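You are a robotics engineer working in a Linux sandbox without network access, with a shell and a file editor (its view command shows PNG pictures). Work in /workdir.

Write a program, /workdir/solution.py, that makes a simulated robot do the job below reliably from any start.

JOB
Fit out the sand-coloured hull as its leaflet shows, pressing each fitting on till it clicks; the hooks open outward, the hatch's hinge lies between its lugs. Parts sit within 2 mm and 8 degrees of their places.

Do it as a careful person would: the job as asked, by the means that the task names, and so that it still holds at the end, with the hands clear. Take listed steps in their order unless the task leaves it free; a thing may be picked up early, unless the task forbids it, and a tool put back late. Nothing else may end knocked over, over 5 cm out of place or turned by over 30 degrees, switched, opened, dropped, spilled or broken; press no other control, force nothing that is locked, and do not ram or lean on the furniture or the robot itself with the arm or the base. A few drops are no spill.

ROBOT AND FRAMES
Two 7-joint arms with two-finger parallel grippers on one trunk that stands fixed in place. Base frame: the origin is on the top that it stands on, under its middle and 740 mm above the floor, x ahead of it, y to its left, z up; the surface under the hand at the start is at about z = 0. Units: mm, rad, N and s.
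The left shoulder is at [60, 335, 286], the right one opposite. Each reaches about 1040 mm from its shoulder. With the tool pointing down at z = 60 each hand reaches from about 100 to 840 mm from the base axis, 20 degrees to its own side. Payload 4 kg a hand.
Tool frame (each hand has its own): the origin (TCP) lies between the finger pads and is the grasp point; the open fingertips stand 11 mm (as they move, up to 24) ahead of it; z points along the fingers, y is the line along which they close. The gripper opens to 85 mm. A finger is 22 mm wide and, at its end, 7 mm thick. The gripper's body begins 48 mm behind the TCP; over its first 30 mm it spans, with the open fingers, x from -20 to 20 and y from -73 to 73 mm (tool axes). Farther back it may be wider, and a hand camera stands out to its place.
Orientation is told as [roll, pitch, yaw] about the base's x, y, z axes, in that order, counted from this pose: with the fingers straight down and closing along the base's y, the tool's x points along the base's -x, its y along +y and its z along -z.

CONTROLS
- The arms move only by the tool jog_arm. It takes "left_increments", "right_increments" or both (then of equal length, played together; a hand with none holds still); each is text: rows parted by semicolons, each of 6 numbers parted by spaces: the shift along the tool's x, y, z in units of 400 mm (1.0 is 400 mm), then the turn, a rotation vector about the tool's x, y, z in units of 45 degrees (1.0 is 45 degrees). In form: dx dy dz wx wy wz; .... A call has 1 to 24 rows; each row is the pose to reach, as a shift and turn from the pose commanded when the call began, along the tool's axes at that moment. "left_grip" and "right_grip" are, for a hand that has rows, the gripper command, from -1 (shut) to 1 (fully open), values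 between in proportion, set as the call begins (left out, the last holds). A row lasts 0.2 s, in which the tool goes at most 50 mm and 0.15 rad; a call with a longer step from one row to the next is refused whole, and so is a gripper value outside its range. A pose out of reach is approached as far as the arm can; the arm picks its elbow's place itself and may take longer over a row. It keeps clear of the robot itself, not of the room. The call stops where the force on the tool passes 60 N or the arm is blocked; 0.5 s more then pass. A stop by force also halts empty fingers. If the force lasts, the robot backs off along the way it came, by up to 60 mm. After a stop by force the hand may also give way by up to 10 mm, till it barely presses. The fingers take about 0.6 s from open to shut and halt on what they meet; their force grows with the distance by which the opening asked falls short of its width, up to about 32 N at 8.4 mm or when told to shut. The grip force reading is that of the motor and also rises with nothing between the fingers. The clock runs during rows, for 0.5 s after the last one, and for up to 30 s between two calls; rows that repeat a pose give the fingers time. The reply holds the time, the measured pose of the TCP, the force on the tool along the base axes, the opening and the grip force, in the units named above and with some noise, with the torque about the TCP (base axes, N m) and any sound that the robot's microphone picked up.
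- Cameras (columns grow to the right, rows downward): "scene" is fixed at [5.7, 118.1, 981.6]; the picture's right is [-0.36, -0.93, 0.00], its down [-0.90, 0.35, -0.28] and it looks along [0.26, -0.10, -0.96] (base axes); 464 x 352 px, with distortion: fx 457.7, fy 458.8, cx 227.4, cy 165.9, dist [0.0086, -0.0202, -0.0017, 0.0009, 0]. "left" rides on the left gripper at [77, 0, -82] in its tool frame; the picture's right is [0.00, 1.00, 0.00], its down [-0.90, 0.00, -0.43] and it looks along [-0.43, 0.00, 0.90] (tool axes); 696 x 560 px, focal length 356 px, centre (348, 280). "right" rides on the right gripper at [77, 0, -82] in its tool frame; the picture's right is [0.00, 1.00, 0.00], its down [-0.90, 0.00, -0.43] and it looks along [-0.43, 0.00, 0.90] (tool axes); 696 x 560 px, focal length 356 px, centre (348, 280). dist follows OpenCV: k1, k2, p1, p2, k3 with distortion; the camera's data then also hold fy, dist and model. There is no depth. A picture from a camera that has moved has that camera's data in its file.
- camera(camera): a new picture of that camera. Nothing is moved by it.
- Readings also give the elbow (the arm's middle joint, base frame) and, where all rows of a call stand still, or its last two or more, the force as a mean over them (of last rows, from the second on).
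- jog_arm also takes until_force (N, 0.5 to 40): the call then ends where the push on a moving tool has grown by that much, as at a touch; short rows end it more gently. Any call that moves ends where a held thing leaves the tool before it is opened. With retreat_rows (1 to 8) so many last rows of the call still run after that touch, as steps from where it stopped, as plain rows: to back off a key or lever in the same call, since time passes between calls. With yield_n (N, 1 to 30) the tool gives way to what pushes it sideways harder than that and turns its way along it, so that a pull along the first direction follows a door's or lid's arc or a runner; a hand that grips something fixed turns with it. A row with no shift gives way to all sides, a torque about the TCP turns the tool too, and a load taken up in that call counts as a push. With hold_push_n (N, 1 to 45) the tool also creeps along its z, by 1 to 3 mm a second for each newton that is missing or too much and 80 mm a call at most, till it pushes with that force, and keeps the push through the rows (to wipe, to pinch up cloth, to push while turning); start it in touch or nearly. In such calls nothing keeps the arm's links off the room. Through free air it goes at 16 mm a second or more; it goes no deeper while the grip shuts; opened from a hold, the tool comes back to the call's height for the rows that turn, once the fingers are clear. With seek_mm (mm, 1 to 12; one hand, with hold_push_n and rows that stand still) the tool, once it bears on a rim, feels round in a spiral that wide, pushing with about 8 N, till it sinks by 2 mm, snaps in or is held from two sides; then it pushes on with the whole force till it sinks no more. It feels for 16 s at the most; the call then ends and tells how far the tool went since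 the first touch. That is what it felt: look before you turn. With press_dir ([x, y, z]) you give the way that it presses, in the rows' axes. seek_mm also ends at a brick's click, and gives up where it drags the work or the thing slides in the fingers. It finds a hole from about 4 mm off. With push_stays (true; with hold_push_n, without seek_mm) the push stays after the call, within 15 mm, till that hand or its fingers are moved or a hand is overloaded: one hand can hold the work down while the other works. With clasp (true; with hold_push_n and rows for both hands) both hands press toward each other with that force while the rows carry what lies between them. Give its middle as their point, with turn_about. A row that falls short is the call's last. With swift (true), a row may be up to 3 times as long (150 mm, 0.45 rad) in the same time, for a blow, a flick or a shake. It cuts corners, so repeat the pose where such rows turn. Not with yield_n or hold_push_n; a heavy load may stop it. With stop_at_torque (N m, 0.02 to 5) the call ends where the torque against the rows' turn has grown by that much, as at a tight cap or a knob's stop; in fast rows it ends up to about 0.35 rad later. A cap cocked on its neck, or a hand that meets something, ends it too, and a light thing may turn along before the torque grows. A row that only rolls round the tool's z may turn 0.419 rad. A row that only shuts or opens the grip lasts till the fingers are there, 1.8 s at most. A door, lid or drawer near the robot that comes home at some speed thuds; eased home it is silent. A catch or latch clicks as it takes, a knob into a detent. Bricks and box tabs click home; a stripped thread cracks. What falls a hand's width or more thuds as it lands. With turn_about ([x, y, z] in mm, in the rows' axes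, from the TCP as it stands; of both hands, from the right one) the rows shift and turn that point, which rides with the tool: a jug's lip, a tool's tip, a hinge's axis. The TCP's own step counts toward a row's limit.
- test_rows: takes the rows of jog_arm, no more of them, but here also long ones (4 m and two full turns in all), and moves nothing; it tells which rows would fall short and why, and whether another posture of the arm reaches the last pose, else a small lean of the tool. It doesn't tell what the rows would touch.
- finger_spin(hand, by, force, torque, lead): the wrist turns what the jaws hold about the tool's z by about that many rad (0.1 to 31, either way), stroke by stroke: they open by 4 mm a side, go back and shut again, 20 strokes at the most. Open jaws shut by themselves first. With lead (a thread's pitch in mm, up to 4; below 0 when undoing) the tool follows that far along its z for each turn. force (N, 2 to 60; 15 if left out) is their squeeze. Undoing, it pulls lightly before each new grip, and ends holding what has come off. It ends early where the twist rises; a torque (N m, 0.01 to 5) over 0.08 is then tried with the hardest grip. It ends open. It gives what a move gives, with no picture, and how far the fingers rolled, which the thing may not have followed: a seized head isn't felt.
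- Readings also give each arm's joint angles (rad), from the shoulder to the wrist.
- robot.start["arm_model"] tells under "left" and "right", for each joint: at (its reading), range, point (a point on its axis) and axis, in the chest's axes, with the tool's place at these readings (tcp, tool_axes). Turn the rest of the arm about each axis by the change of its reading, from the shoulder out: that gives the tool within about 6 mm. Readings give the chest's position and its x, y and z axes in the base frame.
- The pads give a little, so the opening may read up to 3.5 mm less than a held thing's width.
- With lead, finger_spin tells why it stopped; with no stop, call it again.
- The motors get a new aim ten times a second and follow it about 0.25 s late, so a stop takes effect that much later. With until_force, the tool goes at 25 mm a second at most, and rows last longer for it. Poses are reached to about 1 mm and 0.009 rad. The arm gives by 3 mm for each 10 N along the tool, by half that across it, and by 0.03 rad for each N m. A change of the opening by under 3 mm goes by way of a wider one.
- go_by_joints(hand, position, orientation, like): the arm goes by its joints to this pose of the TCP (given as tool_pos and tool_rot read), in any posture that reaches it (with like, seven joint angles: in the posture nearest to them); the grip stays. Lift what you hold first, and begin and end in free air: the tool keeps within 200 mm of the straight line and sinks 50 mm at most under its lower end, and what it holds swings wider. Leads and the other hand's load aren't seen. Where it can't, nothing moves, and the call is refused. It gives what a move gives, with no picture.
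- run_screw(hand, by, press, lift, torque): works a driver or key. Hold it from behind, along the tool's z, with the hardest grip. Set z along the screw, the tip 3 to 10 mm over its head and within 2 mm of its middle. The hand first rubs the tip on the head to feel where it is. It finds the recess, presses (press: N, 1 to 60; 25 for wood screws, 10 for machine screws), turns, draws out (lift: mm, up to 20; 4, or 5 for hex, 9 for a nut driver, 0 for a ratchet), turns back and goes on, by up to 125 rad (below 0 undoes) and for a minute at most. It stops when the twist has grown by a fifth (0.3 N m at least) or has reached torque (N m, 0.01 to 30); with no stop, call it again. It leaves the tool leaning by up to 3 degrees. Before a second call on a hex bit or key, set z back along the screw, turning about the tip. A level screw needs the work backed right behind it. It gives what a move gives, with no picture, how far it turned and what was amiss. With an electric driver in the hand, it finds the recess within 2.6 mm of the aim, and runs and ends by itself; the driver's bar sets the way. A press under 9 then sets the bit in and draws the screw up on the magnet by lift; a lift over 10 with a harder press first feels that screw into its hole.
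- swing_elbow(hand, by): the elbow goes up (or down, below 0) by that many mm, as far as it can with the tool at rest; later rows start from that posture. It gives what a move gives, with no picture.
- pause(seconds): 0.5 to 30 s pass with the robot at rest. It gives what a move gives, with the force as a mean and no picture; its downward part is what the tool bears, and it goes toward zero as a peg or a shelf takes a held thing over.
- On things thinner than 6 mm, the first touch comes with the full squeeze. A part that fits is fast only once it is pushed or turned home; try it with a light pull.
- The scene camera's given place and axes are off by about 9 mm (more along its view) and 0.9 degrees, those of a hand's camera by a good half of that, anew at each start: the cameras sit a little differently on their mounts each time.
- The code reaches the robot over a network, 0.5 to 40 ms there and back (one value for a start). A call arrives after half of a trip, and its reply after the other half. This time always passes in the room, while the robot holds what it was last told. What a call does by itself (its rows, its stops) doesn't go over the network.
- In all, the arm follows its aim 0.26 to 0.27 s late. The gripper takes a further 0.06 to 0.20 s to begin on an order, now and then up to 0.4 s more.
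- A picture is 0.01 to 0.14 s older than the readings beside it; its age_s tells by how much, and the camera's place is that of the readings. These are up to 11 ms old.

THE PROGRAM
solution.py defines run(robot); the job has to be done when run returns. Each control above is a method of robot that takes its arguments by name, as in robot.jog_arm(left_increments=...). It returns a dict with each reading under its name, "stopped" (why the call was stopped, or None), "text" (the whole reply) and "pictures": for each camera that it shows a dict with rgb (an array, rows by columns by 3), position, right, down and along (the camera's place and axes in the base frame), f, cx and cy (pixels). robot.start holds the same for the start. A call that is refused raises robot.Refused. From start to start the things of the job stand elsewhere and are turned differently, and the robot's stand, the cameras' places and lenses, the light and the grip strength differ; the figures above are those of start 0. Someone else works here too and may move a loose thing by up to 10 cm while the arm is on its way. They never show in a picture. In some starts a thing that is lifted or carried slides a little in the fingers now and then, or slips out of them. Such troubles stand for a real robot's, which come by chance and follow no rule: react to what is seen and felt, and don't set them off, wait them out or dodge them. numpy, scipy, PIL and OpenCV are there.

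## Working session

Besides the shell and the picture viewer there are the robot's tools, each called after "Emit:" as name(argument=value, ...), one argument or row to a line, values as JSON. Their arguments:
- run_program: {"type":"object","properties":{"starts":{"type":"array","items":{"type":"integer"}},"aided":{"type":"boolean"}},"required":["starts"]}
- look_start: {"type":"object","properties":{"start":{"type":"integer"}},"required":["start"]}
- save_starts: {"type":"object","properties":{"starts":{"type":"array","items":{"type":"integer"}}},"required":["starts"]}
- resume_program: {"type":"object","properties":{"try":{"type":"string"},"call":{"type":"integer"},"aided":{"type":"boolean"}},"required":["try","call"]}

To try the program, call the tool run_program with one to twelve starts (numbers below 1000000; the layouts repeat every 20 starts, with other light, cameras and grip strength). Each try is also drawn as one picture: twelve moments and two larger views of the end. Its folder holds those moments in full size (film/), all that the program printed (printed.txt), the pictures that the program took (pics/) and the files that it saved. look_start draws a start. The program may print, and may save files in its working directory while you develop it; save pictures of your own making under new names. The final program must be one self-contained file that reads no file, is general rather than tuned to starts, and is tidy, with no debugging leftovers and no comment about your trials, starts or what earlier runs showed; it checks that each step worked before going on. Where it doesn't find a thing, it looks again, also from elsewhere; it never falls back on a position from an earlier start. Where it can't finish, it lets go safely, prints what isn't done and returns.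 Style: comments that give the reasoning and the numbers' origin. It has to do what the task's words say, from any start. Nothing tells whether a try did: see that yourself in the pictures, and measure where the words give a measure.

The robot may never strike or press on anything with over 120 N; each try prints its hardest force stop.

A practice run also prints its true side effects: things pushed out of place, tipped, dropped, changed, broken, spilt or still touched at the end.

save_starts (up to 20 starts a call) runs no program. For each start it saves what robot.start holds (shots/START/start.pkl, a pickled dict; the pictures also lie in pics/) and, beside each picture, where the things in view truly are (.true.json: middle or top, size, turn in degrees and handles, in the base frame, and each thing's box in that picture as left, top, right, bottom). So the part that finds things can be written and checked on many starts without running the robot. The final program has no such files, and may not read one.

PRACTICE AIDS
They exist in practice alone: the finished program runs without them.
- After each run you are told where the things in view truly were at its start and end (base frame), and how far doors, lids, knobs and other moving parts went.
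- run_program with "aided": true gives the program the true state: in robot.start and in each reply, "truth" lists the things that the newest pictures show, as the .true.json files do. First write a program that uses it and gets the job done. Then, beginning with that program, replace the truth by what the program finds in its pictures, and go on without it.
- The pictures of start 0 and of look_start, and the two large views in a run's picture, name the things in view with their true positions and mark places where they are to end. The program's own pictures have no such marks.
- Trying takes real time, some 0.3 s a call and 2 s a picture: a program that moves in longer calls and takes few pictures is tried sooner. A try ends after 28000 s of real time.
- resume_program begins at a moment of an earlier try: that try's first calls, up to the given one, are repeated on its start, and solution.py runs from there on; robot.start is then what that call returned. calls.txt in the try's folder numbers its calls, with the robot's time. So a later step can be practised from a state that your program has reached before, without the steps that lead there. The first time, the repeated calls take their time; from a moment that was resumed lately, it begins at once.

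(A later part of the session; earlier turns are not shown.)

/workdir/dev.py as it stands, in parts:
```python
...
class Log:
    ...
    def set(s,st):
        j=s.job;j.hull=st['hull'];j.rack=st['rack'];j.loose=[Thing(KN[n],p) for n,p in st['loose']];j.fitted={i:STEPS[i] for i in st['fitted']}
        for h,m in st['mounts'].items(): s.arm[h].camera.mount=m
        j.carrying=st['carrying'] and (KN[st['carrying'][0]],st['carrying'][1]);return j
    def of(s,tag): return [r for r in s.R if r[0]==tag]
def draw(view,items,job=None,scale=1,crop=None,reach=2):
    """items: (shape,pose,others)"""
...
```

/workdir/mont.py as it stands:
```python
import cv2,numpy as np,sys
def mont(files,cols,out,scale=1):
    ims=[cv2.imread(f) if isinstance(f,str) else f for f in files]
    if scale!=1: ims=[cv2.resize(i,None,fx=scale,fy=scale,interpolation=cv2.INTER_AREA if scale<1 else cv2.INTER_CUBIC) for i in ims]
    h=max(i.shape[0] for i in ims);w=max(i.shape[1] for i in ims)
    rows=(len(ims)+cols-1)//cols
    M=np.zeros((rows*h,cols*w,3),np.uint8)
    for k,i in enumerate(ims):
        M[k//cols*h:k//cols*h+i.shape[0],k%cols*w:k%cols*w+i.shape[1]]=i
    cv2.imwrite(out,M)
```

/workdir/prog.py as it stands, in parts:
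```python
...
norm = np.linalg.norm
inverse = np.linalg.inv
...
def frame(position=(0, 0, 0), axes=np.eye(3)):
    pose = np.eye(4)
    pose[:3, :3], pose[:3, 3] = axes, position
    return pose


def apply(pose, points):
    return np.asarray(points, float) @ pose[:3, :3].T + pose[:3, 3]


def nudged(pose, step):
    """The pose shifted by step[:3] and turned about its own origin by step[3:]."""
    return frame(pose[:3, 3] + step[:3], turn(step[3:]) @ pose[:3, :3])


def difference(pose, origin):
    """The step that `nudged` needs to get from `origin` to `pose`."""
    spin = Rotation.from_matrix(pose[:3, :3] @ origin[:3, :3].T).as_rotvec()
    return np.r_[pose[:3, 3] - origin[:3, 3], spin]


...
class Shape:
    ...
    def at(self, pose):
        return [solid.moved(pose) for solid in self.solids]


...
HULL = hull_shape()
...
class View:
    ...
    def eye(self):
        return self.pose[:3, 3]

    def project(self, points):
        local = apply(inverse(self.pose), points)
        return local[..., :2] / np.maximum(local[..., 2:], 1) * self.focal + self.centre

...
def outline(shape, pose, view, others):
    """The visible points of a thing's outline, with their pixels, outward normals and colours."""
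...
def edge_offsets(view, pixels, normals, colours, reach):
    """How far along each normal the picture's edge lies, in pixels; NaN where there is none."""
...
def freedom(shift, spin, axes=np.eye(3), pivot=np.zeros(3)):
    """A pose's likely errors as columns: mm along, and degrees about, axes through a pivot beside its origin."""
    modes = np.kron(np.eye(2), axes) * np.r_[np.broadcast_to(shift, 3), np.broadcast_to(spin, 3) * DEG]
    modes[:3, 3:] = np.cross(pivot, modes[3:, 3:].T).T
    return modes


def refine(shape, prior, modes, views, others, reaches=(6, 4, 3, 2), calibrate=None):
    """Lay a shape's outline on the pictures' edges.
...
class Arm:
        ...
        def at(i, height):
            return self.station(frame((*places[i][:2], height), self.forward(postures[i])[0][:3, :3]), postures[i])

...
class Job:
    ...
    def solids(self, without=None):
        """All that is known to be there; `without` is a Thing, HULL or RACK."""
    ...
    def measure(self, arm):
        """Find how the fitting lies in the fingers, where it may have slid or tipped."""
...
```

```bash
cd /workdir; cut -c1-230 runs/017_start0/trace.txt | sed -n 12,150p
```

```text
[44]     + tow hook [291.9 134.1  26.7] err [-1.1  0.1  0.7] yaw -85/-85 tilt 5/0
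[44] == attempt armour plate [  0.   -24.52  52.  ] setbacks 0 t 90.9
[53] study [16, 17, 18] 1.7s hull [413.95  64.64   0.1 ] 0.18 rack [284.2 227.7] n 10
[53]     + armour plate [205.5 228.    5.4] err [-0.5  0.   0.4] yaw 5/-176 tilt 1/0
[53] plan 1.2s left seat w 44 tip [-2.8  0.   5.6] tilt 20/20 cam [ 0.  -0.9 -0.3] spare 14 8 cost 0.19 0.25 q3 0.0 0.0
[64]    measure 20 w 44.1 [-0.85 -0.55  0.55 -0.62 -0.32 -0.15] err [-1.9  0.1 -0.6] yaw 4/-176 tilt 0/0 hull [0. 0.]
[73]    measure 21 w 44.1 [ 0.24  1.07  0.18 -0.22 -0.21  0.19] err [-0.5  2.1 -0.5] yaw -90/90 tilt 1/1 hull [0.43 0.12]
[75]    push 6 {} foot [  0.34 -24.44  58.8 ] F [0.5 0.  3.7]
[78]    measure 22 w 44.1 [ 0.38  0.34 -0.34 -0.09  0.09 -0.13] err [-1.   1.8 -0.5] yaw -90/90 tilt 0/1 hull [ 0.02 -0.33]
[82]    push 6 {} foot [  0.13 -24.85  58.71] F [-1.1  0.8  7.2]
[85]    measure 23 w 44.1 [-0.39 -0.28 -0.02  0.03  0.03 -0.12] err [-0.4  1.7  0.7] yaw -90/90 tilt 0/0 hull [0.07 0.77]
[87]    >> jog_arm heard: snap
[87]    push 6 {} foot [ -0.01 -23.84  52.57] F [-0.5  2.   6.1]
[96]    sits True armour plate [0.15 0.76 0.31] err [-0.9  1.   0.4] yaw -90/90 tilt 0/0
[96]    -> True
[96] == attempt hatch cover [ 0.   57.51 52.  ] setbacks 0 t 205.3
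[105] study [26, 27, 28] 1.6s hull [413.79  64.07   0.1 ] -0.04 rack [282.9 238.9] n 9
[105]     + hatch cover [ 273.3 -116.4    6. ] err [-0.7  0.6  0. ] yaw 143/142 tilt 2/0
[105] plan 1.2s left seat w 36 tip [0.  0.  3.5] tilt 2/0 cam [ 0.  1. -0.] spare 14 8 cost 0.12 0.14 q3 0.0 0.0
[115]    measure 30 w 36.0 [-0.7   0.12  0.65 -0.3   1.57  0.16] err [-1.4  1.3 -0.9] yaw 142/142 tilt 1/0 hull [-0.13 -0.47]
[124]    measure 31 w 36.0 [ 1.14 -0.57 -0.11  0.38  0.06  1.29] err [-0.4 -0.1 -0.9] yaw -91/-90 tilt 0/1 hull [0.7  0.28]
[127]    >> jog_arm heard: snap
[127]    push 6 {} foot [ 0.05 57.86 51.58] F [-1.6  0.6  5.3]
[136]    sits True hatch cover [0.44 0.75 2.07] err [-0.5  1.   0.4] yaw -88/-89 tilt 1/0
[136]    -> True
[136] == attempt spare wheel [   0.   -124.62   52.  ] setbacks 0 t 272.7
[145] study [34, 35, 36] 0.7s hull [413.03  65.07   0.1 ] -0.04 rack [284.6 240.5] n 7
[145]     + spare wheel [ 162.3 -156.     8.6] err [-0.7  1.   1.6] yaw -3/144 tilt 1/0
[145] plan 7.5s left seat w 30 tip [0.  0.  2.8] tilt 1/0 cam [-0. -1.  0.] spare 14 8 cost 0.06 0.07 q3 0.0 0.0
[155]    measure 38 w 29.8 [-0.48  0.47  0.55 -0.26 -1.88  0.01] err [0.5 0.9 0.8] yaw -3/144 tilt 2/0 hull [0. 0.]
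[162]    measure 39 w 29.8 [-1.11  0.25  0.35 -0.12 -1.3   0.01] err [-0.9  1.4  0.2] yaw 60/-153 tilt 1/2 hull [0.75 0.3 ]
[164]    >> jog_arm heard: snap
[164]    push 6 {} foot [   0.33 -124.43   52.36] F [-0.5  1.4  5.6]
[173]    sits True spare wheel [0.36 1.38 1.11] err [-0.4  0.3  1.5] yaw -90/-153 tilt 1/0
[173]    -> True
[173] == attempt stowage box [  0.   157.57  30.  ] setbacks 0 t 350.0
[173]    SEARCH stowage box None
[197] study [42, 43, 44, 45, 46, 47, 48, 49] 11.9s hull [414.24  64.53   0.1 ] 0.24 rack [282.5 240.6] n 7
[197]     + stowage box [178.   57.2  12. ] err [-1.   1.2  1. ] yaw -22/-175 tilt 41/0
[197]     + mud flap [282.8 246.8  25.4] err [-0.2  0.8 -1.6] yaw 98/-85 tilt 2/0
[197]     + mud flap [279.6 282.8  25.6] err [-0.4  1.8 -1.4] yaw 99/-85 tilt 2/0
[197]     + mud flap [285.4 210.3  25.3] err [-0.6  0.3 -1.7] yaw 97/-85 tilt 1/0
[197]     + mud flap [275.8 317.6  25.8] err [-1.2  0.6 -1.2] yaw 94/-85 tilt 2/0
[197]     + tow hook [289.1 170.2  26.5] err [-0.9  0.2  0.5] yaw -85/-85 tilt 4/0
[197]     + tow hook [292.  134.3  26.4] err [-1.   0.3  0.4] yaw -85/-85 tilt 5/0
[206] study [50, 51, 52] 0.8s hull [414.24  64.53   0.1 ] 0.24 rack [285.2 239. ] n 6
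[206]     + stowage box [178.3  56.6  11.1] err [-0.7  0.6  0.1] yaw 149/-175 tilt 90/0
[206] plan 1.5s left seat w 40 tip [ 1.7  0.  17.7] tilt 50/40 cam [ 0.  -0.8 -0.6] spare 14 8 cost 0.11 0.12 q3 -0.35 0.0
[217]    measure 54 w 39.9 [-0.99  0.25  0.12 -0.35  0.38  0.14] err [-0.3  0.6 -1.4] yaw 15/-175 tilt 90/0 hull [0. 0.]
[226]    measure 55 w 39.9 [-2.56  0.45 -0.19 -0.32 -0.54 -0.15] err [-0.6  1.8  1. ] yaw -90/87 tilt 0/92 hull [-0.02 -0.19]
[230]    push 6 {} foot [  0.33 157.85  37.31] F [-0.6  0.   7.6]
[233]    measure 56 w 39.9 [-0.3   0.38  1.41 -0.25 -2.13 -0.11] err [-0.4  2.7 -0. ] yaw -89/92 tilt 2/92 hull [ 0.19 -0.6 ]
[237]    push 6 {} foot [  0.21 157.22  36.29] F [-0.6 -0.7  4.7]
[240]    measure 57 w 39.9 [-0.26 -0.27  0.09  0.1  -0.58 -0.23] err [-0.3  3.  -0.2] yaw -90/-51 tilt 1/90 hull [0.39 0.19]
[242]    push 6 {} foot [  0.17 157.95  36.25] F [-1.3 -0.2  7.3]
[243]    >> jog_arm the left tool went since the first touch: [-3.2, -0.1, 0.0]
[243]    push 10 {'rows': 2, 'seek_mm': 3} foot [ -2.44 157.7   36.31] F [-1.5 -2.9  9.2]
[246]    measure 58 w 39.9 [-0.12 -0.01  0.07 -0.11 -0.27 -0.07] err [-0.9  2.3 -0.2] yaw -91/-90 tilt 0/89 hull [-0.21 -0.11]
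[249]    push 6 {} foot [  0.11 157.26  36.44] F [-0.8  0.6  7. ]
[250]    >> jog_arm the left tool went since the first touch: [-3.3, 0.2, -0.1]
[250]    push 10 {'rows': 2, 'seek_mm': 3} foot [ -2.61 157.71  36.45] F [-1.1 -0.9 10.2]
[253]    measure 59 w 39.9 [ 0.16  0.32 -0.37 -0.23  0.7  -0.02] err [-1.1  2.4 -0.1] yaw -90/-86 tilt 1/89 hull [-0.14 -0.02]
[253] XX attempt Setback it does not go on
[263]    measure 60 w 39.9 [ 0.58 -0.36 -0.63  0.19  1.34  0.03] err [ 1.6  1.2 -0.1] yaw -150/-145 tilt 1/90 hull [0.08 0.45]
[265]    >> jog_arm stopped in row 1 (left hand): the force on the tool changed by as much as was asked; the commanded pose now lies on the row's line, as far along as the tool got
[268] == attempt stowage box [  0.   157.57  30.  ] setbacks 1 t 547.3
[275] study [61, 62] 1.0s hull [414.34  64.7    0.1 ] 0.28 rack [284.7 234.6] n 6
[275]     + stowage box [222.5 -31.3  11. ] err [-0.5  0.7 -0. ] yaw 30/-151 tilt 3/90
[275] plan 0.1s left seat w 40 tip [ 0.   0.  16.5] tilt 3/0 cam [ 0. -1.  0.] spare 14 8 cost 0.00 0.07 q3 0.0 0.0
[285]    measure 64 w 40.0 [-1.75  0.27  1.58  0.3  -5.36 -0.43] err [ 1.1  0.9 -2.2] yaw 30/94 tilt 3/90 hull [0. 0.]
[294]    measure 65 w 40.0 [-0.78 -0.72 -0.62  0.62 -0.9   0.12] err [-0.3  1.8 -1.2] yaw 90/-70 tilt 1/88 hull [0.16 0.15]
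[296]    push 6 {} foot [  0.04 157.88  35.09] F [-0.9 -0.9  5.4]
[299]    measure 66 w 40.0 [ 0.03  0.61  0.22 -0.34  0.22 -0.12] err [-0.5  1.4 -1.3] yaw 90/-88 tilt 0/87 hull [-0.29 -0.09]
[303]    push 6 {} foot [  0.52 157.56  34.49] F [-1.2  0.3  5.3]
[306]    measure 67 w 40.0 [ 0.19  0.22 -0.16 -0.05  0.16 -0.02] err [-0.3  1.6 -1.8] yaw 90/-80 tilt 0/87 hull [-0.1   0.04]
[308]    push 6 {} foot [  0.47 157.62  35.05] F [1.2 0.1 4.8]
[309]    >> jog_arm the left tool went since the first touch: [-2.3, -2.2, 0.1]
[309]    push 10 {'rows': 2, 'seek_mm': 3} foot [ -1.74 155.44  35.15] F [ 0.1 -0.7 10.3]
[312]    measure 68 w 40.0 [ 0.14 -0.12 -0.03  0.17  0.35  0.12] err [-0.4  1.3 -1.3] yaw 90/-77 tilt 0/87 hull [ 0.   -0.29]
[316]    push 6 {} foot [  0.33 157.54  35.2 ] F [-1.   0.4  5.3]
[317]    >> jog_arm the left tool went since the first touch: [-1.8, -2.7, 0.2]
[317]    push 10 {'rows': 2, 'seek_mm': 3} foot [ -1.12 154.61  35.19] F [2.9 0.  6.8]
[320]    measure 69 w 40.0 [-0.06 -0.15  0.03  0.2  -0.1   0.09] err [-0.4  1.  -2.2] yaw 89/-77 tilt 0/87 hull [ 0.12 -0.22]
[320] XX attempt Setback it does not go on
[331]    measure 70 w 40.0 [-0.92  0.28  3.42 -0.57 -2.45  0.32] err [ 1.   1.6 -1.8] yaw 30/52 tilt 3/92 hull [0. 0.]
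[333]    >> jog_arm stopped in row 1 (left hand): the force on the tool changed by as much as was asked; the commanded pose now lies on the row's line, as far along as the tool got
[335] == attempt stowage box [  0.   157.57  30.  ] setbacks 2 t 662.4
[345] study [71, 72, 73] 1.0s hull [413.84  64.53   0.1 ] 0.02 rack [286.  236.3] n 6
[345]     + stowage box [223.  -30.4  11.1] err [-1.   0.6  0.1] yaw -162/-150 tilt 88/90
[345] plan 1.2s left DOWN [225. -30.   0.] z[0. 0. 1.] x[-0.87 -0.5   0.  ] w 40 tip [ 1.9  0.  12.6] tilt 38/50 cam [-0.6 -0.3 -0.8] spare 14 8 cost 0.00 0.21 q3 0.0 -0.7
[355]    measure 75 w 40.1 [-0.57  0.31  0.53 -0.21 -0.31  0.29] err [-0.5 -0.3 -0.9] yaw -168/151 tilt 88/90 hull [0. 0.]
[360]    measure 76 w 40.1 [-3.24  0.06  0.16  0.01 -7.59 -0.01] err [1.6 1.3 2.3] yaw -150/31 tilt 7/178 hull [-0.13 -0.08]
[362]    >> jog_arm stopped in row 1 (left hand): the force on the tool changed by as much as was asked; the commanded pose now lies on the row's line, as far along as the tool got
[364]    -> False
[364] == attempt stowage box [  0.   157.57  30.  ] setbacks 2 t 720.2
[384] calibrated right [-0.71 -1.01  6.97  2.32  1.77  0.36] [414.5  64.5   0.1] z[ 0. -0.  1.] x[ 1.  0. -0.]
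[393] study [83, 84, 85] 1.0s hull [414.39  64.4    0.1 ] -0.03 rack [285.8 236.4] n 6
[393]     + stowage box [223.2 -30.5  11.4] err [-0.8  0.5  0.4] yaw -150/30 tilt 179/180
[393] plan 0.2s right DOWN [ 234.5 -110.5   11. ] z[-0.87  0.5   0.  ] x[-0.  0. -1.] w 40 tip [-3.2  0.   7.2] tilt 39/50 cam [ 0.6 -0.3 -0.8] spare 14 8 cost 0.07 0.07 q3 -0.35 0.0
[403]    measure 87 w 39.9 [-0.2   0.31 -0.48 -0.12  0.56  0.06] err [-0.1 -0.   0.7] yaw -150/30 tilt 180/180 hull [0. 0.]
[409]    measure 88 w 39.9 [ -1.03  -0.2    0.49   0.02 -12.08  -0.14] err [-0.3  0.2  2.8] yaw 148/-116 tilt 78/90 hull [0. 0.]
[412]    >> jog_arm stopped in row 1 (right hand): the force on the tool changed by as much as was asked; the commanded pose now lies on the row's line, as far along as the tool got
[414]    -> False
[414] == attempt stowage box [  0.   157.57  30.  ] setbacks 2 t 830.2
[424] study [89, 90, 91] 0.8s hull [413.61  64.25   0.1 ] 0.01 rack [285.9 239. ] n 6
[424]     + stowage box [ 226.1 -105.2   11.3] err [-0.9  0.8  0.3] yaw -46/-31 tilt 89/90
[424] plan 0.7s right DOWN [215.5 -39.5  11. ] z[ 0.87 -0.5   0.  ] x[-0.  0.  1.] w 40 tip [-2.  0. 11.] tilt 1/0 cam [ 0.9 -0.5  0. ] spare 14 8 cost 0.00 0.07 q3 0.0 0.0
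[435]    measure 93 w 40.1 [-0.4   0.23 -0.61 -0.04 -5.79 -0.22] err [ 0.8  0.3 -0.9] yaw 151/-105 tilt 95/90 hull [0. 0.]
[438]    measure 94 w 40.1 [-0.72 -0.07 -1.23  0.1  -2.07 -0.07] err [-0.4  0.6 -0.2] yaw -31/151 tilt 92/85 hull [0. 0.]
[440]    >> jog_arm stopped in row 1 (right hand): the force on the tool changed by as much as was asked; the commanded pose now lies on the row's line, as far along as the tool got
[442]    -> False
[442] == attempt stowage box [  0.   157.57  30.  ] setbacks 2 t 881.0
[452] study [95, 96, 97] 1.3s hull [414.02  64.27   0.1 ] 0.06 rack [286.  236.8] n 6
[452]     + stowage box [225.3 -44.1  11.5] err [-0.7  0.9  0.5] yaw -43/150 tilt 91/90
[452] plan 1.1s right seat w 40 tip [ 1.7  0.  17.7] tilt 51/40 cam [ 0.  -0.8 -0.6] spare 14 8 cost 0.33 0.12 q3 -0.35 0.0
[463]    measure 99 w 40.1 [-0.17  0.36  0.67 -0.15 -0.76  0.06] err [-0.5  1.1 -0.2] yaw -67/-123 tilt 91/90 hull [0. 0.]
[473]    measure 100 w 40.1 [-1.47 -0.02 -0.34  0.04  2.75 -0.2 ] err [-0.7  1.2  0.4] yaw -90/-90 tilt 3/1 hull [ 0.58 -0.15]
[476]    >> jog_arm heard: snap
[476]    push 6 {} foot [  0.13 158.91  30.89] F [0.1 0.7 5.8]
[485]    sits True stowage box [0.54 0.53 2.34] err [0.1 1.2 0.7] yaw -91/-90 tilt 2/0
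[485]    -> True
[485] == attempt tow hook [  16.   -160.05   24.  ] setbacks 0 t 965.2
[494] study [103, 104, 105] 1.5s hull [414.4   64.72   0.1 ] 0.24 rack [283.8 230.1] n 5
[494]     + tow hook [292.5 134.1  27.3] err [-0.5  0.1  1.3] yaw -85/-85 tilt 6/0
[494] plan 0.9s right seat w 8 tip [-0.2  0.  27.8] tilt 6/0 cam [ 0. -1. -0.] spare 14 8 cost 0.00 0.07 q3 0.0 0.0
[504]    measure 107 w 8.1 [ 0.97  0.29  1.48 -0.3   1.71  0.06] err [ 0.4 -0.1  0.1] yaw -85/-85 tilt 8/1 hull [ 0.   -0.47]
[515]    measure 108 w 8.1 [-3.24 -0.24  1.46  0.25 -4.47 -0.06] err [-0.2  2.4 -2.1] yaw -89/-90 tilt 5/8 hull [0.3  0.06]
[518]    >> jog_arm heard: snap
[518]    push 6 {} foot [  15.86 -157.56   21.88] F [-0.9  4.5  4.6]
[527]    sits True tow hook [0.52 1.38 4.63] err [-0.3 -0.1  1.6] yaw -90/-90 tilt 5/0
[527]    -> True
[527] == attempt tow hook [ -16.   -160.05   24.  ] setbacks 0 t 1038.0
[536] study [111, 112, 113] 1.6s hull [414.05  64.58   0.1 ] -0.01 rack [283.9 227.6] n 4
[536]     + tow hook [289.  169.1  27. ] err [-0.   0.1  1. ] yaw -85/-85 tilt 6/0
[536] plan 0.2s right seat w 8 tip [-0.2  0.  27.8] tilt 6/0 cam [-0. -1. -0.] spare 14 8 cost 0.00 0.07 q3 0.0 0.0
[546]    measure 115 w 7.8 [-0.48  0.28  0.27 -0.28 -0.59 -0.  ] err [ 0.  -0.3  0.5] yaw -86/-85 tilt 5/0 hull [-0.2  -0.13]
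[555]    measure 116 w 7.8 [-1.34  0.15  0.35 -0.15 -1.98  0.02] err [-0.8  0.4 -0.5] yaw -90/-90 tilt 2/5 hull [ 0.27 -0.03]
[559]    >> jog_arm heard: snap
[559]    push 6 {} foot [ -15.79 -159.13   23.91] F [-1.8  1.3  7. ]
```

View /workdir/runs/017_start0/film.png

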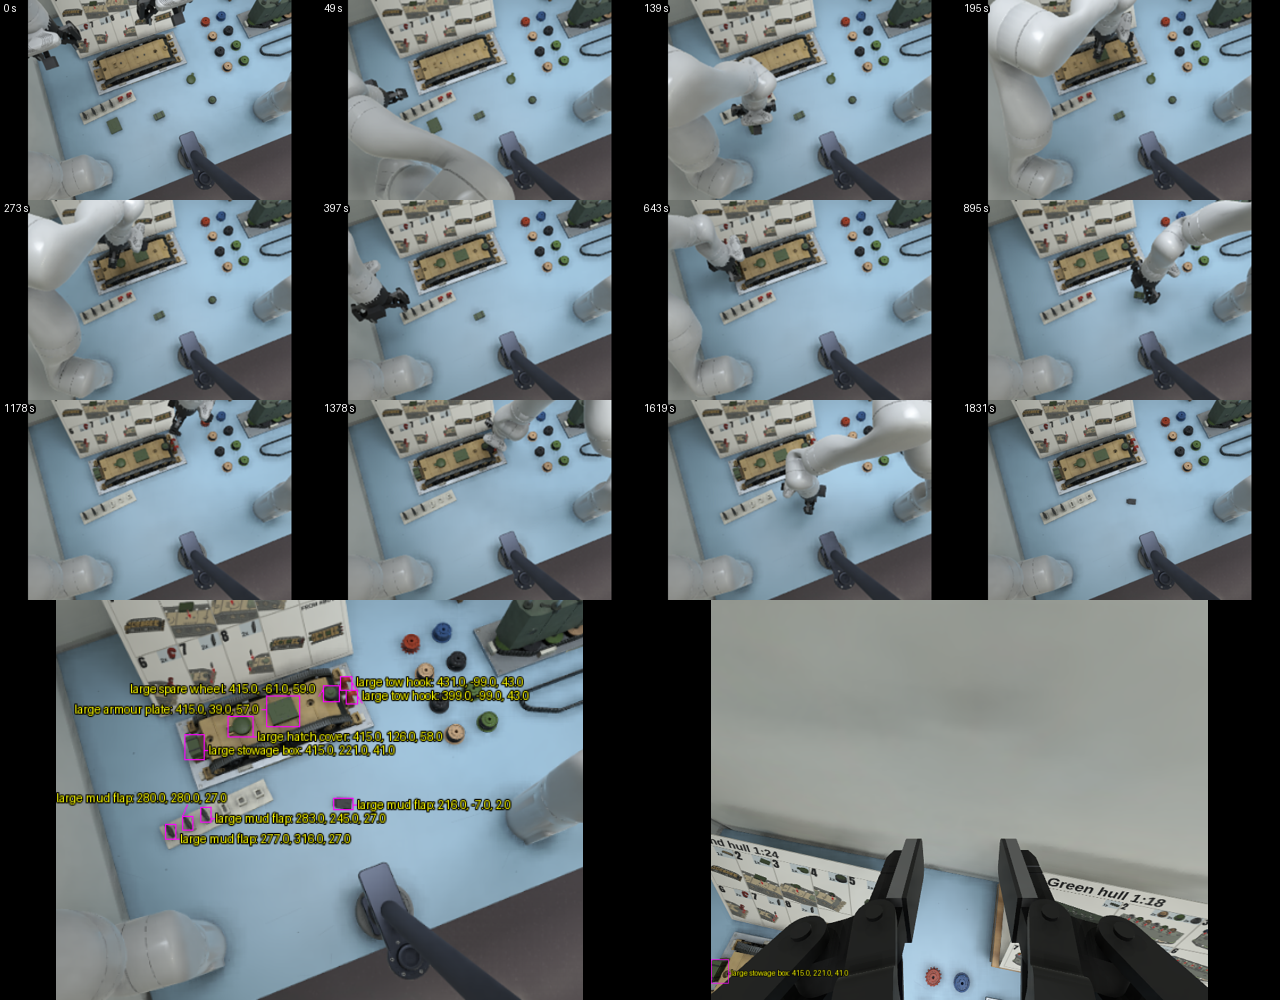

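```bash
cd /workdir; cut -c1-200 runs/017_start0/trace.txt | sed -n '151,215p;$p'; head -5 runs/017_start0/calls.txt; ls -la runs/017_start0; ls runs/017_start0/pics | wc -l
```

```text
[568]    sits True tow hook [0.55 1.19 4.76] err [-0.3 -0.1  1.4] yaw -89/-89 tilt 5/0
[568]    -> True
[568] == attempt mud flap [  52.  -161.6   16. ] setbacks 0 t 1105.2
[577] study [119, 120, 121] 0.8s hull [414.3   64.64   0.1 ] 0.07 rack [284.  227.2] n 3
[577]     + mud flap [285.6 209.7  26.3] err [-0.4  0.7 -0.7] yaw 95/-85 tilt 1/0
[577] plan 3.3s right seat w 22.0 tip [-6.   0.  20.2] tilt 1/0 cam [-0.  1.  0.] spare 14 8 cost 0.00 0.08 q3 0.0 0.0
[587]    measure 123 w 22.1 [-2.33 -0.52 -0.43  0.46 -3.18 -0.26] err [0.1 0.3 0.2] yaw 95/-85 tilt 2/0 hull [0. 0.]
[597] XX attempt Dropped it slipped out of the fingers
[598]    >> jog_arm stopped in row 1 (right hand): the held thing left the tool; the commanded pose is now the measured one
[598] == attempt mud flap [  52.  -161.6   16. ] setbacks 1 t 1162.4
[598]    SEARCH mud flap [466.36 -97.35  49.78]
[608] study [124, 125, 126] 0.8s hull [414.6   64.44   0.1 ] 0.14 rack [279.7 228.9] n 3
[608]     + mud flap [ 477.4 -138.1    8.5] err [-0.6  0.9  0.5] yaw -84/-90 tilt 75/77
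[632] study [127, 128, 129, 130, 131, 132, 133, 134] 6.5s hull [414.82  64.69   0.1 ] 0.11 rack [284.2 227.5] n 4
[632]     + mud flap [279.7 281.   25.6] err [-0.3  1.  -1.4] yaw 100/-85 tilt 1/0
[632]     + mud flap [276.7 317.3  26.4] err [-0.3  1.3 -0.6] yaw 93/-85 tilt 2/0
[632]     + mud flap [282.7 245.1  25.8] err [-0.3  0.1 -1.2] yaw 98/-85 tilt 1/0
[632]     + mud flap [ 477.6 -137.9    8.8] err [-0.4  1.1  0.8] yaw -76/-90 tilt 80/77
[645] study [135, 136, 137] 0.8s hull [414.43  64.37   0.1 ] 0.16 rack [284.2 227.5] n 4
[645]     + mud flap [ 477.4 -138.2    8.6] err [-0.6  0.8  0.6] yaw -82/-90 tilt 76/77
[645] plan: none 0.2s
[645] XX attempt Blocked the fingers cannot get at it
[645] == attempt mud flap [  52.  -161.6   16. ] setbacks 2 t 1283.5
[655] study [138, 139, 140] 1.1s hull [414.15  64.45   0.1 ] 0.23 rack [283.8 229.4] n 4
[655]     + mud flap [ 477.3 -138.2    8.7] err [-0.7  0.8  0.7] yaw -82/-90 tilt 76/77
[655] plan: none 0.2s
[655] XX attempt Blocked the fingers cannot get at it
[655] == attempt mud flap [  52.  -161.6   16. ] setbacks 3 t 1302.3
[666] study [141, 142, 143] 0.9s hull [414.47  64.39   0.1 ] 0.12 rack [283.8 229.4] n 4
[666]     + mud flap [ 477.3 -138.1    8.9] err [-0.7  0.9  0.9] yaw -81/-90 tilt 76/77
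[666] plan: none 0.2s
[666] XX attempt Blocked the fingers cannot get at it
[666] == attempt mud flap [  52.  -161.6   16. ] setbacks 4 t 1331.1
[679] study [144, 145, 146] 0.9s hull [414.93  64.48   0.1 ] 0.01 rack [283.1 238.6] n 4
[679]     + mud flap [ 477.4 -138.2    8.7] err [-0.6  0.8  0.7] yaw -85/-90 tilt 75/77
[679] plan 0.3s right DOWN [234.2 -29.    2.4] z[-0.5  -0.87  0.  ] x[0. 0. 1.] w 37.0 tip [ 6.2  6.6 18.5] tilt 26/40 cam [ 0.7 -0.4 -0.6] spare 7 8 cost 0.23 0.24 q3 0.0 0.0
[690]    measure 148 w 36.6 [-0.41  0.27 -0.1   0.15 -2.36 -0.14] err [-0.4 -0.4  0.5] yaw -89/-94 tilt 75/76 hull [-0.22  0.04]
[698]    measure 149 w 36.6 [-0.69 -0.39 -0.2   0.36  0.24 -0.42] err [-0.1  0.8  0.6] yaw -135/-37 tilt 90/90 hull [0. 0.]
[700]    >> jog_arm stopped in row 1 (right hand): the force on the tool changed by as much as was asked; the commanded pose now lies on the row's line, as far along as the tool got
[702]    -> False
[702] == attempt mud flap [  52.  -161.6   16. ] setbacks 4 t 1396.0
[712] study [150, 151, 152] 0.6s hull [414.42  64.64   0.1 ] 0.14 rack [287.2 236.4] n 4
[712]     + mud flap [225.5 -45.    3. ] err [-0.5  1.   1. ] yaw -27/-120 tilt 90/90
[712] plan 0.1s right DOWN [234.2 -29.    2.4] z[-0.5  -0.87  0.  ] x[0. 0. 1.] w 37.0 tip [-1.   6.  18.5] tilt 7/0 cam [-0.9  0.5  0. ] spare 14 8 cost 0.26 0.25 q3 0.0 0.0
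[722]    measure 154 w 36.9 [ 0.34  0.45 -0.86 -0.42  0.17 -0.18] err [-0.2  0.7  1.8] yaw -30/-122 tilt 90/90 hull [0. 0.]
[725]    measure 155 w 36.9 [-0.25  0.04  0.19 -0.18 -0.28 -0.08] err [-0.7  1.1  1.5] yaw 176/152 tilt 90/90 hull [0. 0.]
[727]    >> jog_arm stopped in row 1 (right hand): the force on the tool changed by as much as was asked; the commanded pose now lies on the row's line, as far along as the tool got
[729]    -> False
[729] == attempt mud flap [  52.  -161.6   16. ] setbacks 4 t 1440.3
[739] study [156, 157, 158] 0.8s hull [414.22  64.53   0.1 ] 0.12 rack [287.  235.9] n 4
[739]     + mud flap [225.7 -45.2   3.2] err [-0.3  0.8  1.2] yaw -29/-120 tilt 90/90
[739] plan 0.1s right DOWN [234.2 -29.    2.4] z[-0.5  -0.87  0.  ] x[0. 0. 1.] w 37.0 tip [ 1.2 -5.9 18.5] tilt 3/10 cam [ 0.9 -0.5  0.2] spare 14 8 cost 0.14 0.23 q3 0.0 0.0
[746]    >> jog_arm stopped in row 1 (right hand): the force on the tool passed its limit at 60 N (the readings are from after the stop); the commanded pose is now the measured one
[748] XX attempt Setback the fingers did not close on it
[749] == attempt mud flap [  52.  -161.6   16. ] setbacks 5 t 1480.4
[749]    SEARCH mud flap [215.66 -61.49   6.09]
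[759] study [160, 161, 162] 1.2s hull [414.52  64.58   0.1 ] 0.09 rack [284.4 231.3] n 4
[759]     + mud flap [254.3  -9.6   3.1] err [-0.7  0.4  1.1] yaw 40/-126 tilt 87/90
[768] study [163, 164, 165] 0.7s hull [414.58  64.41   0.1 ] 0.11 rack [284.1 231.2] n 4
[768]     + mud flap [254.3  -9.7   2.9] err [-0.7  0.3  0.9] yaw 165/-126 tilt 91/90
[768] plan 0.1s right DOWN [209.   -5.8   2.4] z[ 0.87 -0.5   0.  ] x[-0.  0.  1.] w 22.0 tip [ 1.7  0.  28.3] tilt 9/10 cam [-0.9  0.5 -0.2] spare 14 8 cost 0.24 0.20 q3 0.0 0.0
[779]    measure 167 w 22.0 [-0.52 -0.68  1.21  0.48 -0.   -0.84] err [-0.9 -1.1 -0.7] yaw 169/-51 tilt 91/90 hull [-0.52  0.19]
[782]    measure 168 w 22.0 [-0.06  0.94  0.93 -0.12 -0.44  0.36] err [ 1.5 -0.6 -1.6] yaw -167/85 tilt 90/89 hull [0.14 0.44]
[784]    >> jog_arm stopped in row 1 (right hand): the force on the tool changed by as much as was asked; the commanded pose now lies on the row's line, as far along as the tool got
[786]    -> False
[947] END real 2337 sim 1830.7 ['snap', 'snap', 'snap', 'snap', 'snap', 'snap']
1 2.9 s go_by_joints
2 5.1 s go_by_joints
3 11.4 s go_by_joints
4 12.4 s pause
5 12.4 s camera
total 234632
drwxr-xr-x  4 agent agent      4096 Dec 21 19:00 .
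drwxr-xr-x 27 agent agent      4096 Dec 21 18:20 ..
-rw-r--r--  1 agent agent     20612 Jan  1  1970 calls.txt
drwxr-xr-x  2 agent agent      4096 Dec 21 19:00 film
-rw-r--r--  1 agent agent   1214298 Jan  1  1970 film.png
drwxr-xr-x  2 agent agent     20480 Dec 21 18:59 pics
-rw-r--r--  1 agent agent       104 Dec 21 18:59 printed.txt
-rw-r--r--  1 agent agent    716960 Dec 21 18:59 replies.txt
-rw-r--r--  1 agent agent     85388 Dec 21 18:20 solution.py
-rw-r--r--  1 agent agent     24751 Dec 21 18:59 trace.txt
-rw-r--r--  1 agent agent 238133335 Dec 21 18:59 views.pkl
408
```

```bash
cd /workdir; df -h . | tail -1; du -sh runs; ls runs/017_start0/pics | head -8; ls runs/017_start0/pics | tail -3; python - <<'E'
from dev import *
L=Log('017');print(len(L.V))
import collections
c=collections.Counter();t=collections.Counter();p=0
for l in open('runs/017_start0/calls.txt'):
    a=l.split();c[a[3]]+=1;t[a[3]]+=float(a[1])-p;p=float(a[1])
print(c,t)
from PIL import Image
i=20;print(L.V[i][2]); print(L.V[i][3].keys())
E
sed -n '/^#746 /,/^#749 /p' runs/017_start0/replies.txt | grep -v "^left\|chest" | cut -c1-250
```

```text
/dev/vda        252G  2.5G   79G   4% /
1.1G	runs
000_left.json
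000_left.png
000_right.json
000_right.png
000_scene.json
000_scene.png
007_left.json
007_left.png
993_right.png
997_right.json
997_right.png
203
Counter({'go_by_joints': 396, 'pause': 201, 'camera': 201, 'jog_arm': 149}) Counter({'go_by_joints': 1330.7999999999997, 'jog_arm': 284.1, 'pause': 208.1999999999996, 'camera': 7.600000000000634})
64
dict_keys(['position', 'right', 'down', 'along', 'f', 'cx', 'cy', 'age_s', 'rgb'])
#746 jog_arm {'right_increments': '0.00000 0.00000 0.00000 0 0 0', 'right_grip': -1.0}
time_s: 1476.1
right_tool_pos: [229.4, -47.8, 27.0]
right_tool_rot: [0.005, 0.056, 2.604]
right_ft_force: [0.1, -0.4, 0.4]
right_mean force: [0.18, -0.02, 2.05]
right_wrist_torque: [-0.02, 0.03, 0.0]
right_grip_width: 0.1
right_grasp_force: 25.3
right_joint angles: [1.098, 0.59, 0.026, 2.239, 0.127, 0.323, -1.737]
right_elbow: [172.1, -125.9, 634.7]
right joints allow a turn about the tool's z of: [2.618, -5.934]
stops so far: 1, the hardest at 60 N
stopped in row 1 (right hand): the force on the tool passed its limit at 60 N (the readings are from after the stop); the commanded pose is now the measured one
#747 jog_arm {'right_increments': '0.00000 0.00000 0.00000 0 0 0', 'right_grip': -1.0}
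time_s: 1476.8
right_tool_pos: [229.5, -47.6, 27.2]
right_tool_rot: [0.005, 0.056, 2.604]
right_ft_force: [-0.6, -0.3, -0.6]
right_mean force: [0.13, -0.07, 0.52]
right_wrist_torque: [0.01, -0.03, -0.03]
right_grip_width: 0.1
right_grasp_force: 25.6
right_joint angles: [1.1, 0.59, 0.028, 2.238, 0.129, 0.325, -1.737]
right_elbow: [171.2, -127.6, 636.3]
right joints allow a turn about the tool's z of: [2.618, -5.934]
stops so far: 1, the hardest at 60 N
#748 jog_arm {'right_increments': '0.00000 0.00000 0.00000 0 0 0', 'right_grip': np.float64(0.19999999999999996)}
time_s: 1478.0
right_tool_pos: [229.5, -47.5, 27.3]
right_tool_rot: [0.005, 0.056, 2.604]
right_ft_force: [-0.3, 0.4, 0.8]
right_mean force: [0.3, 0.05, -0.02]
right_wrist_torque: [0.01, -0.01, 0.0]
right_grip_width: 51.7
right_grasp_force: 0.1
right_joint angles: [1.1, 0.59, 0.028, 2.238, 0.129, 0.325, -1.737]
right_elbow: [171.2, -127.6, 636.3]
right joints allow a turn about the tool's z of: [2.618, -5.934]
stops so far: 1, the hardest at 60 N
#749 jog_arm {'right_increments': '0.00315 0.00028 -0.05616 0 0 0;0.00630 0.00056 -0.11232 0 0 0', 'until_force': 8}
```

```bash
cd /workdir; cat mont.py; cat > m1.py <<'E'
from dev import *
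L=Log(sys.argv[1]);ids=[int(a) for a in sys.argv[2:]]
ims=[]
for _,i,st in L.of('measure'):
    if i not in ids: continue
    j=L.set(st);v=L.view(i);kind,held=j.carrying
    class A: 
        tool=v.tool;opening=v.opening
        def view(s): return v
    try: j.measure(A())
    except Setback as e: print(i,e)
    p=v.tool@j.carrying[1]
    ims.append(draw(v,[(kind.shape,p,j.solids()),(HULL,j.hull,j.solids(HULL)+kind.shape.at(p))],scale=2.5,crop=(apply(p,kind.shape.middle),125)))
cv2.imwrite('v/a.png',np.vstack([np.hstack(ims[k:k+3]+[ims[0]*0]*(3-len(ims[k:k+3]))) for k in range(0,len(ims),3)]))
E
python m1.py 017 20 21 30 31 39 55
```

```text
import cv2,numpy as np,sys
def mont(files,cols,out,scale=1):
    ims=[cv2.imread(f) if isinstance(f,str) else f for f in files]
    if scale!=1: ims=[cv2.resize(i,None,fx=scale,fy=scale,interpolation=cv2.INTER_AREA if scale<1 else cv2.INTER_CUBIC) for i in ims]
    h=max(i.shape[0] for i in ims);w=max(i.shape[1] for i in ims)
    rows=(len(ims)+cols-1)//cols
    M=np.zeros((rows*h,cols*w,3),np.uint8)
    for k,i in enumerate(ims):
        M[k//cols*h:k//cols*h+i.shape[0],k%cols*w:k%cols*w+i.shape[1]]=i
    cv2.imwrite(out,M)
```

View /workdir/v/a.png

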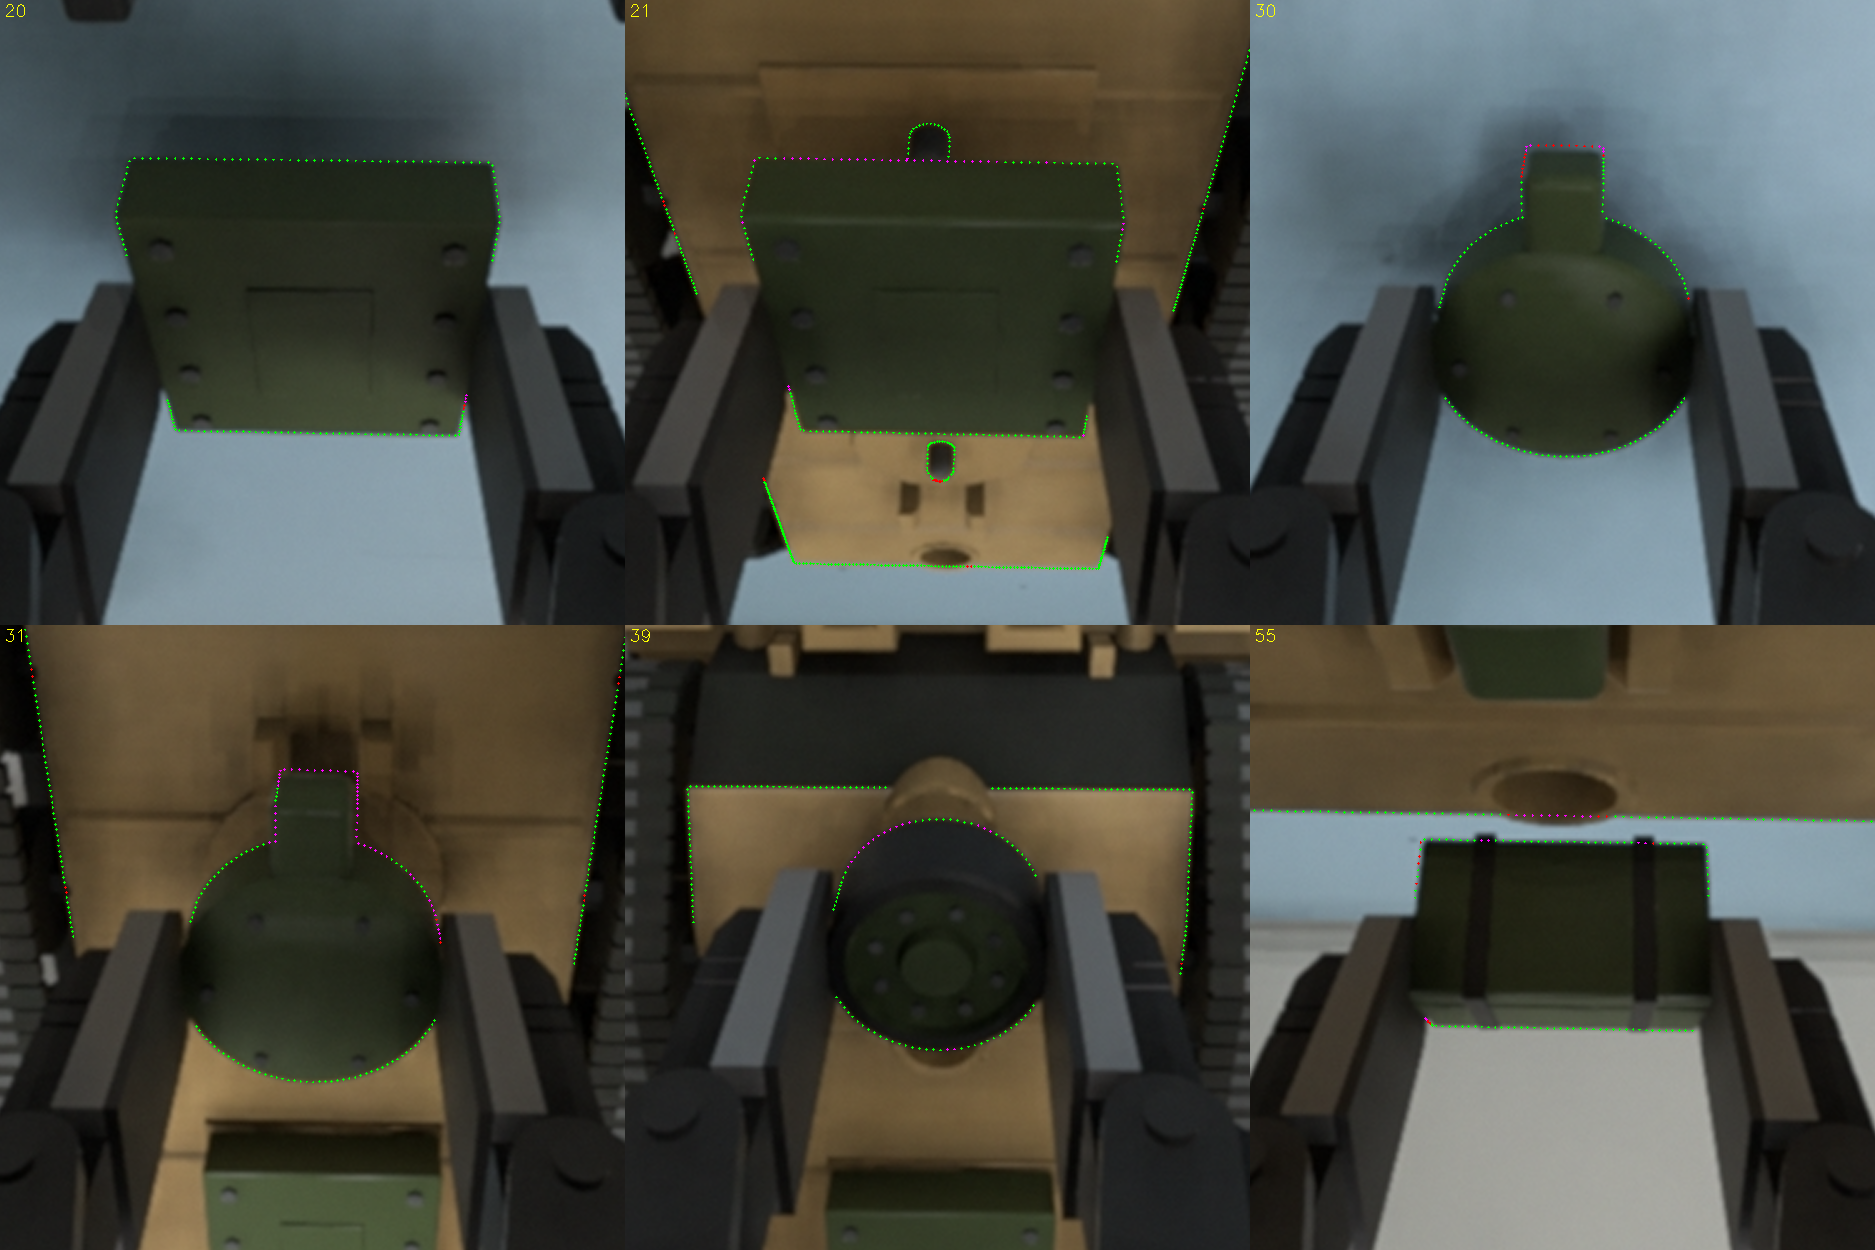

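```bash
cd /workdir; python - <<'E'
from dev import *
L=Log('017')
for hand in ('left','right'):
    D=[]
    for i,r in L.V.items():
        _,_,call,pic,h,tool,op,truth=r
        if h!=hand: continue
        g=frame(pic["position"], np.c_[pic["right"], pic["down"], pic["along"]])
        c=inverse(tool)@g
        if not D: c0=c;print(c)
        D.append(difference(c,c0)*[1,1,1,1e3,1e3,1e3])
    D=np.array(D);print(hand,D.mean(0),D.std(0));print(D[18:26])
print(pic['position'],pic['right'],pic['f'],pic['cx'],pic['age_s'])
E
```

```text
[[ -0.    -0.9   -0.43  77.7 ]
 [  1.    -0.     0.     0.5 ]
 [ -0.    -0.43   0.9  -82.1 ]
 [  0.     0.     0.     1.  ]]
left [-0.82 -0.34  0.14  0.99 -0.16 -0.67] [0.58 0.5  0.24 1.01 0.93 0.64]
[[-1.59 -0.91  0.34  1.86  0.67 -1.47]
 [-1.76 -1.11  0.3   1.3  -0.11 -0.27]
 [-1.3   0.31  0.34  2.16 -1.22  0.77]
 [-0.98  0.27  0.31  1.19 -2.   -1.02]
 [-1.51 -0.19  0.3   0.25 -1.06 -1.3 ]
 [-0.69  0.1  -0.03 -0.18  0.06 -0.  ]
 [-1.04 -1.09 -0.08  2.29  1.65  0.01]
 [-1.27 -1.32  0.09  2.04  1.1  -0.52]]
[[ -0.    -0.9   -0.43  77.2 ]
 [  1.    -0.     0.     0.5 ]
 [ -0.    -0.43   0.9  -82.5 ]
 [  0.     0.     0.     1.  ]]
right [-0.42 -0.46  0.01  0.62  0.9  -0.01] [0.45 0.36 0.22 0.94 1.03 0.62]
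[[-0.87 -0.54 -0.23  0.54  1.11 -0.03]
 [-0.57 -0.93  0.04  1.6   0.81  1.02]
 [-0.89 -0.02  0.09  0.97 -0.04  0.51]
 [-0.03 -0.38 -0.27 -0.5   0.87  0.46]
 [ 0.78 -0.62  0.77 -0.97  1.08 -0.65]
 [ 1.08 -0.45  0.66 -1.08  1.21 -0.95]
 [-1.51 -0.27  0.59  0.67 -0.12 -0.64]
 [-1.16 -0.74  0.11  2.43  1.36 -0.57]]
[282.3  59.9 127. ] [ 0.86 -0.51 -0.09] 356.0 348.0 0.109
```

```bash
cd /workdir; cat runs/017_start0/pics/997_right.json; cat > t4.py <<'E'
from dev import *
L=Log('017')
NOM=frame([77,0,-82],np.c_[[0,1,0],[-.9,0,-.43],[-.43,0,.9]]);u,_,vt=np.linalg.svd(NOM[:3,:3]);NOM[:3,:3]=u@vt
def resid(pose,views,others):
    out=[]
    for v in views:
        P,u,n,c=outline(HULL,pose,v,others)
        out.append(edge_offsets(v,u,n,c,3) if len(P) else np.zeros(0))
    return out
for hand,ids in (('left',list(range(2,20))),('right',list(range(77,98)))):
  st=[r for r in L.of('calibrated')][0 if hand=='left' else 1][2];j=L.set(st)
  V=[L.view(i) for i in ids];G=[v.given.copy() for v in V]
  C=[inverse(v.tool)@g for v,g in zip(V,G)];c0=nudged(C[0],np.mean([difference(c,C[0]) for c in C],0));print(c0.round(4).tolist())
  for w in (-.5,0,.5,1,1.5):
    for v,g in zip(V,G): v.given=nudged(g,w*difference(v.tool@c0,g))
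    cam=V[0].camera;cam.mount=st['mounts'][hand]
    pose,m=refine(HULL,j.hull,freedom((2,2,1),(.1,.1,1)),V,j.solids(HULL),(4,3,2,2),cam)
    R=resid(pose,V,j.solids(HULL));r=np.concatenate(R);r=r[np.isfinite(r)]
    print(hand,w,'matched %.3f med %.3f'%(m,np.median(abs(r))),pose[:3,3],difference(cam.mount,np.eye(4))*[1,1,1,1e3,1e3,1e3])
E
python t4.py
```

```text
{"position": [282.3, 59.9, 127.0], "right": [0.8577, -0.5054, -0.0939], "down": [-0.3744, -0.7394, 0.5595], "along": [-0.3523, -0.4447, -0.8235], "f": 356.0, "cx": 348.0, "cy": 280.0, "age_s": 0.109}[[0.0002, -0.9026, -0.4303, 76.9521], [1.0, -0.0, 0.0005, -0.0964], [-0.0004, -0.4303, 0.9026, -81.9961], [0.0, 0.0, 0.0, 1.0]]
left -0.5 matched 0.855 med 0.376 [414.1   64.96  -0.56] [  3.81  -2.19   3.03   5.73  -4.32 -10.32]
left 0 matched 0.873 med 0.346 [414.46  64.76  -0.63] [ 3.98 -2.48  3.15  4.63 -4.76 -9.81]
left 0.5 matched 0.880 med 0.354 [414.83  64.58  -0.61] [ 4.12 -2.63  3.18  3.84 -5.1  -9.34]
left 1 matched 0.859 med 0.381 [415.15  64.44  -0.7 ] [ 4.27 -2.86  3.23  3.09 -5.37 -8.93]
left 1.5 matched 0.841 med 0.417 [415.47  64.29  -0.69] [ 4.44 -2.94  3.22  2.67 -5.72 -8.64]
[[-0.0003, -0.9026, -0.4305, 76.8254], [1.0, -0.0004, 0.0002, 0.1328], [-0.0003, -0.4305, 0.9026, -82.4357], [0.0, 0.0, 0.0, 1.0]]
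right -0.5 matched 0.873 med 0.287 [414.35  64.71  -0.07] [-0.2  -1.16  7.16  2.54 -0.04  0.18]
right 0 matched 0.893 med 0.252 [414.43  64.48   0.08] [-0.61 -0.96  6.98  2.69  1.34 -0.04]
right 0.5 matched 0.899 med 0.251 [414.5   64.25   0.18] [-1.02 -0.84  6.83  2.74  2.65 -0.36]
right 1 matched 0.894 med 0.264 [414.58  64.01   0.23] [-1.36 -0.72  6.7   2.9   3.76 -0.79]
right 1.5 matched 0.882 med 0.307 [414.65  63.79   0.22] [-1.79 -0.5   6.62  3.56  5.12 -1.19]
```

```bash
cd /workdir; cat > m2.py <<'E'
from dev import *
# m2.py run name scale radius  first-view-ids : crops of the study's views with the found pose
L=Log(sys.argv[1]);name=sys.argv[2];sc=float(sys.argv[3]);r=int(sys.argv[4]);ids=[int(a) for a in sys.argv[5:]]
ims=[]
for _,vs,st in L.of('studied'):
    if vs[0] not in ids: continue
    j=L.set(st);V=[L.view(i) for i in vs]
    ts=[t for t in j.loose if name in t.kind.name]
    t=min(ts,key=lambda t:sum(norm(v.project(t.middle)-[348,230]) for v in V))
    for v in (V+V)[:3]:
        im=draw(v,[(t.kind.shape,t.pose,j.solids(t))] if sc>0 else [],scale=abs(sc),crop=(t.middle,r));ims.append((255*(im/255.)**.7).astype(np.uint8))
mont(ims,6,'v/a.png')
E
python m2.py 017 box -2.6 60 50 71 83 89 95 61
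```

```text
(no output)
```

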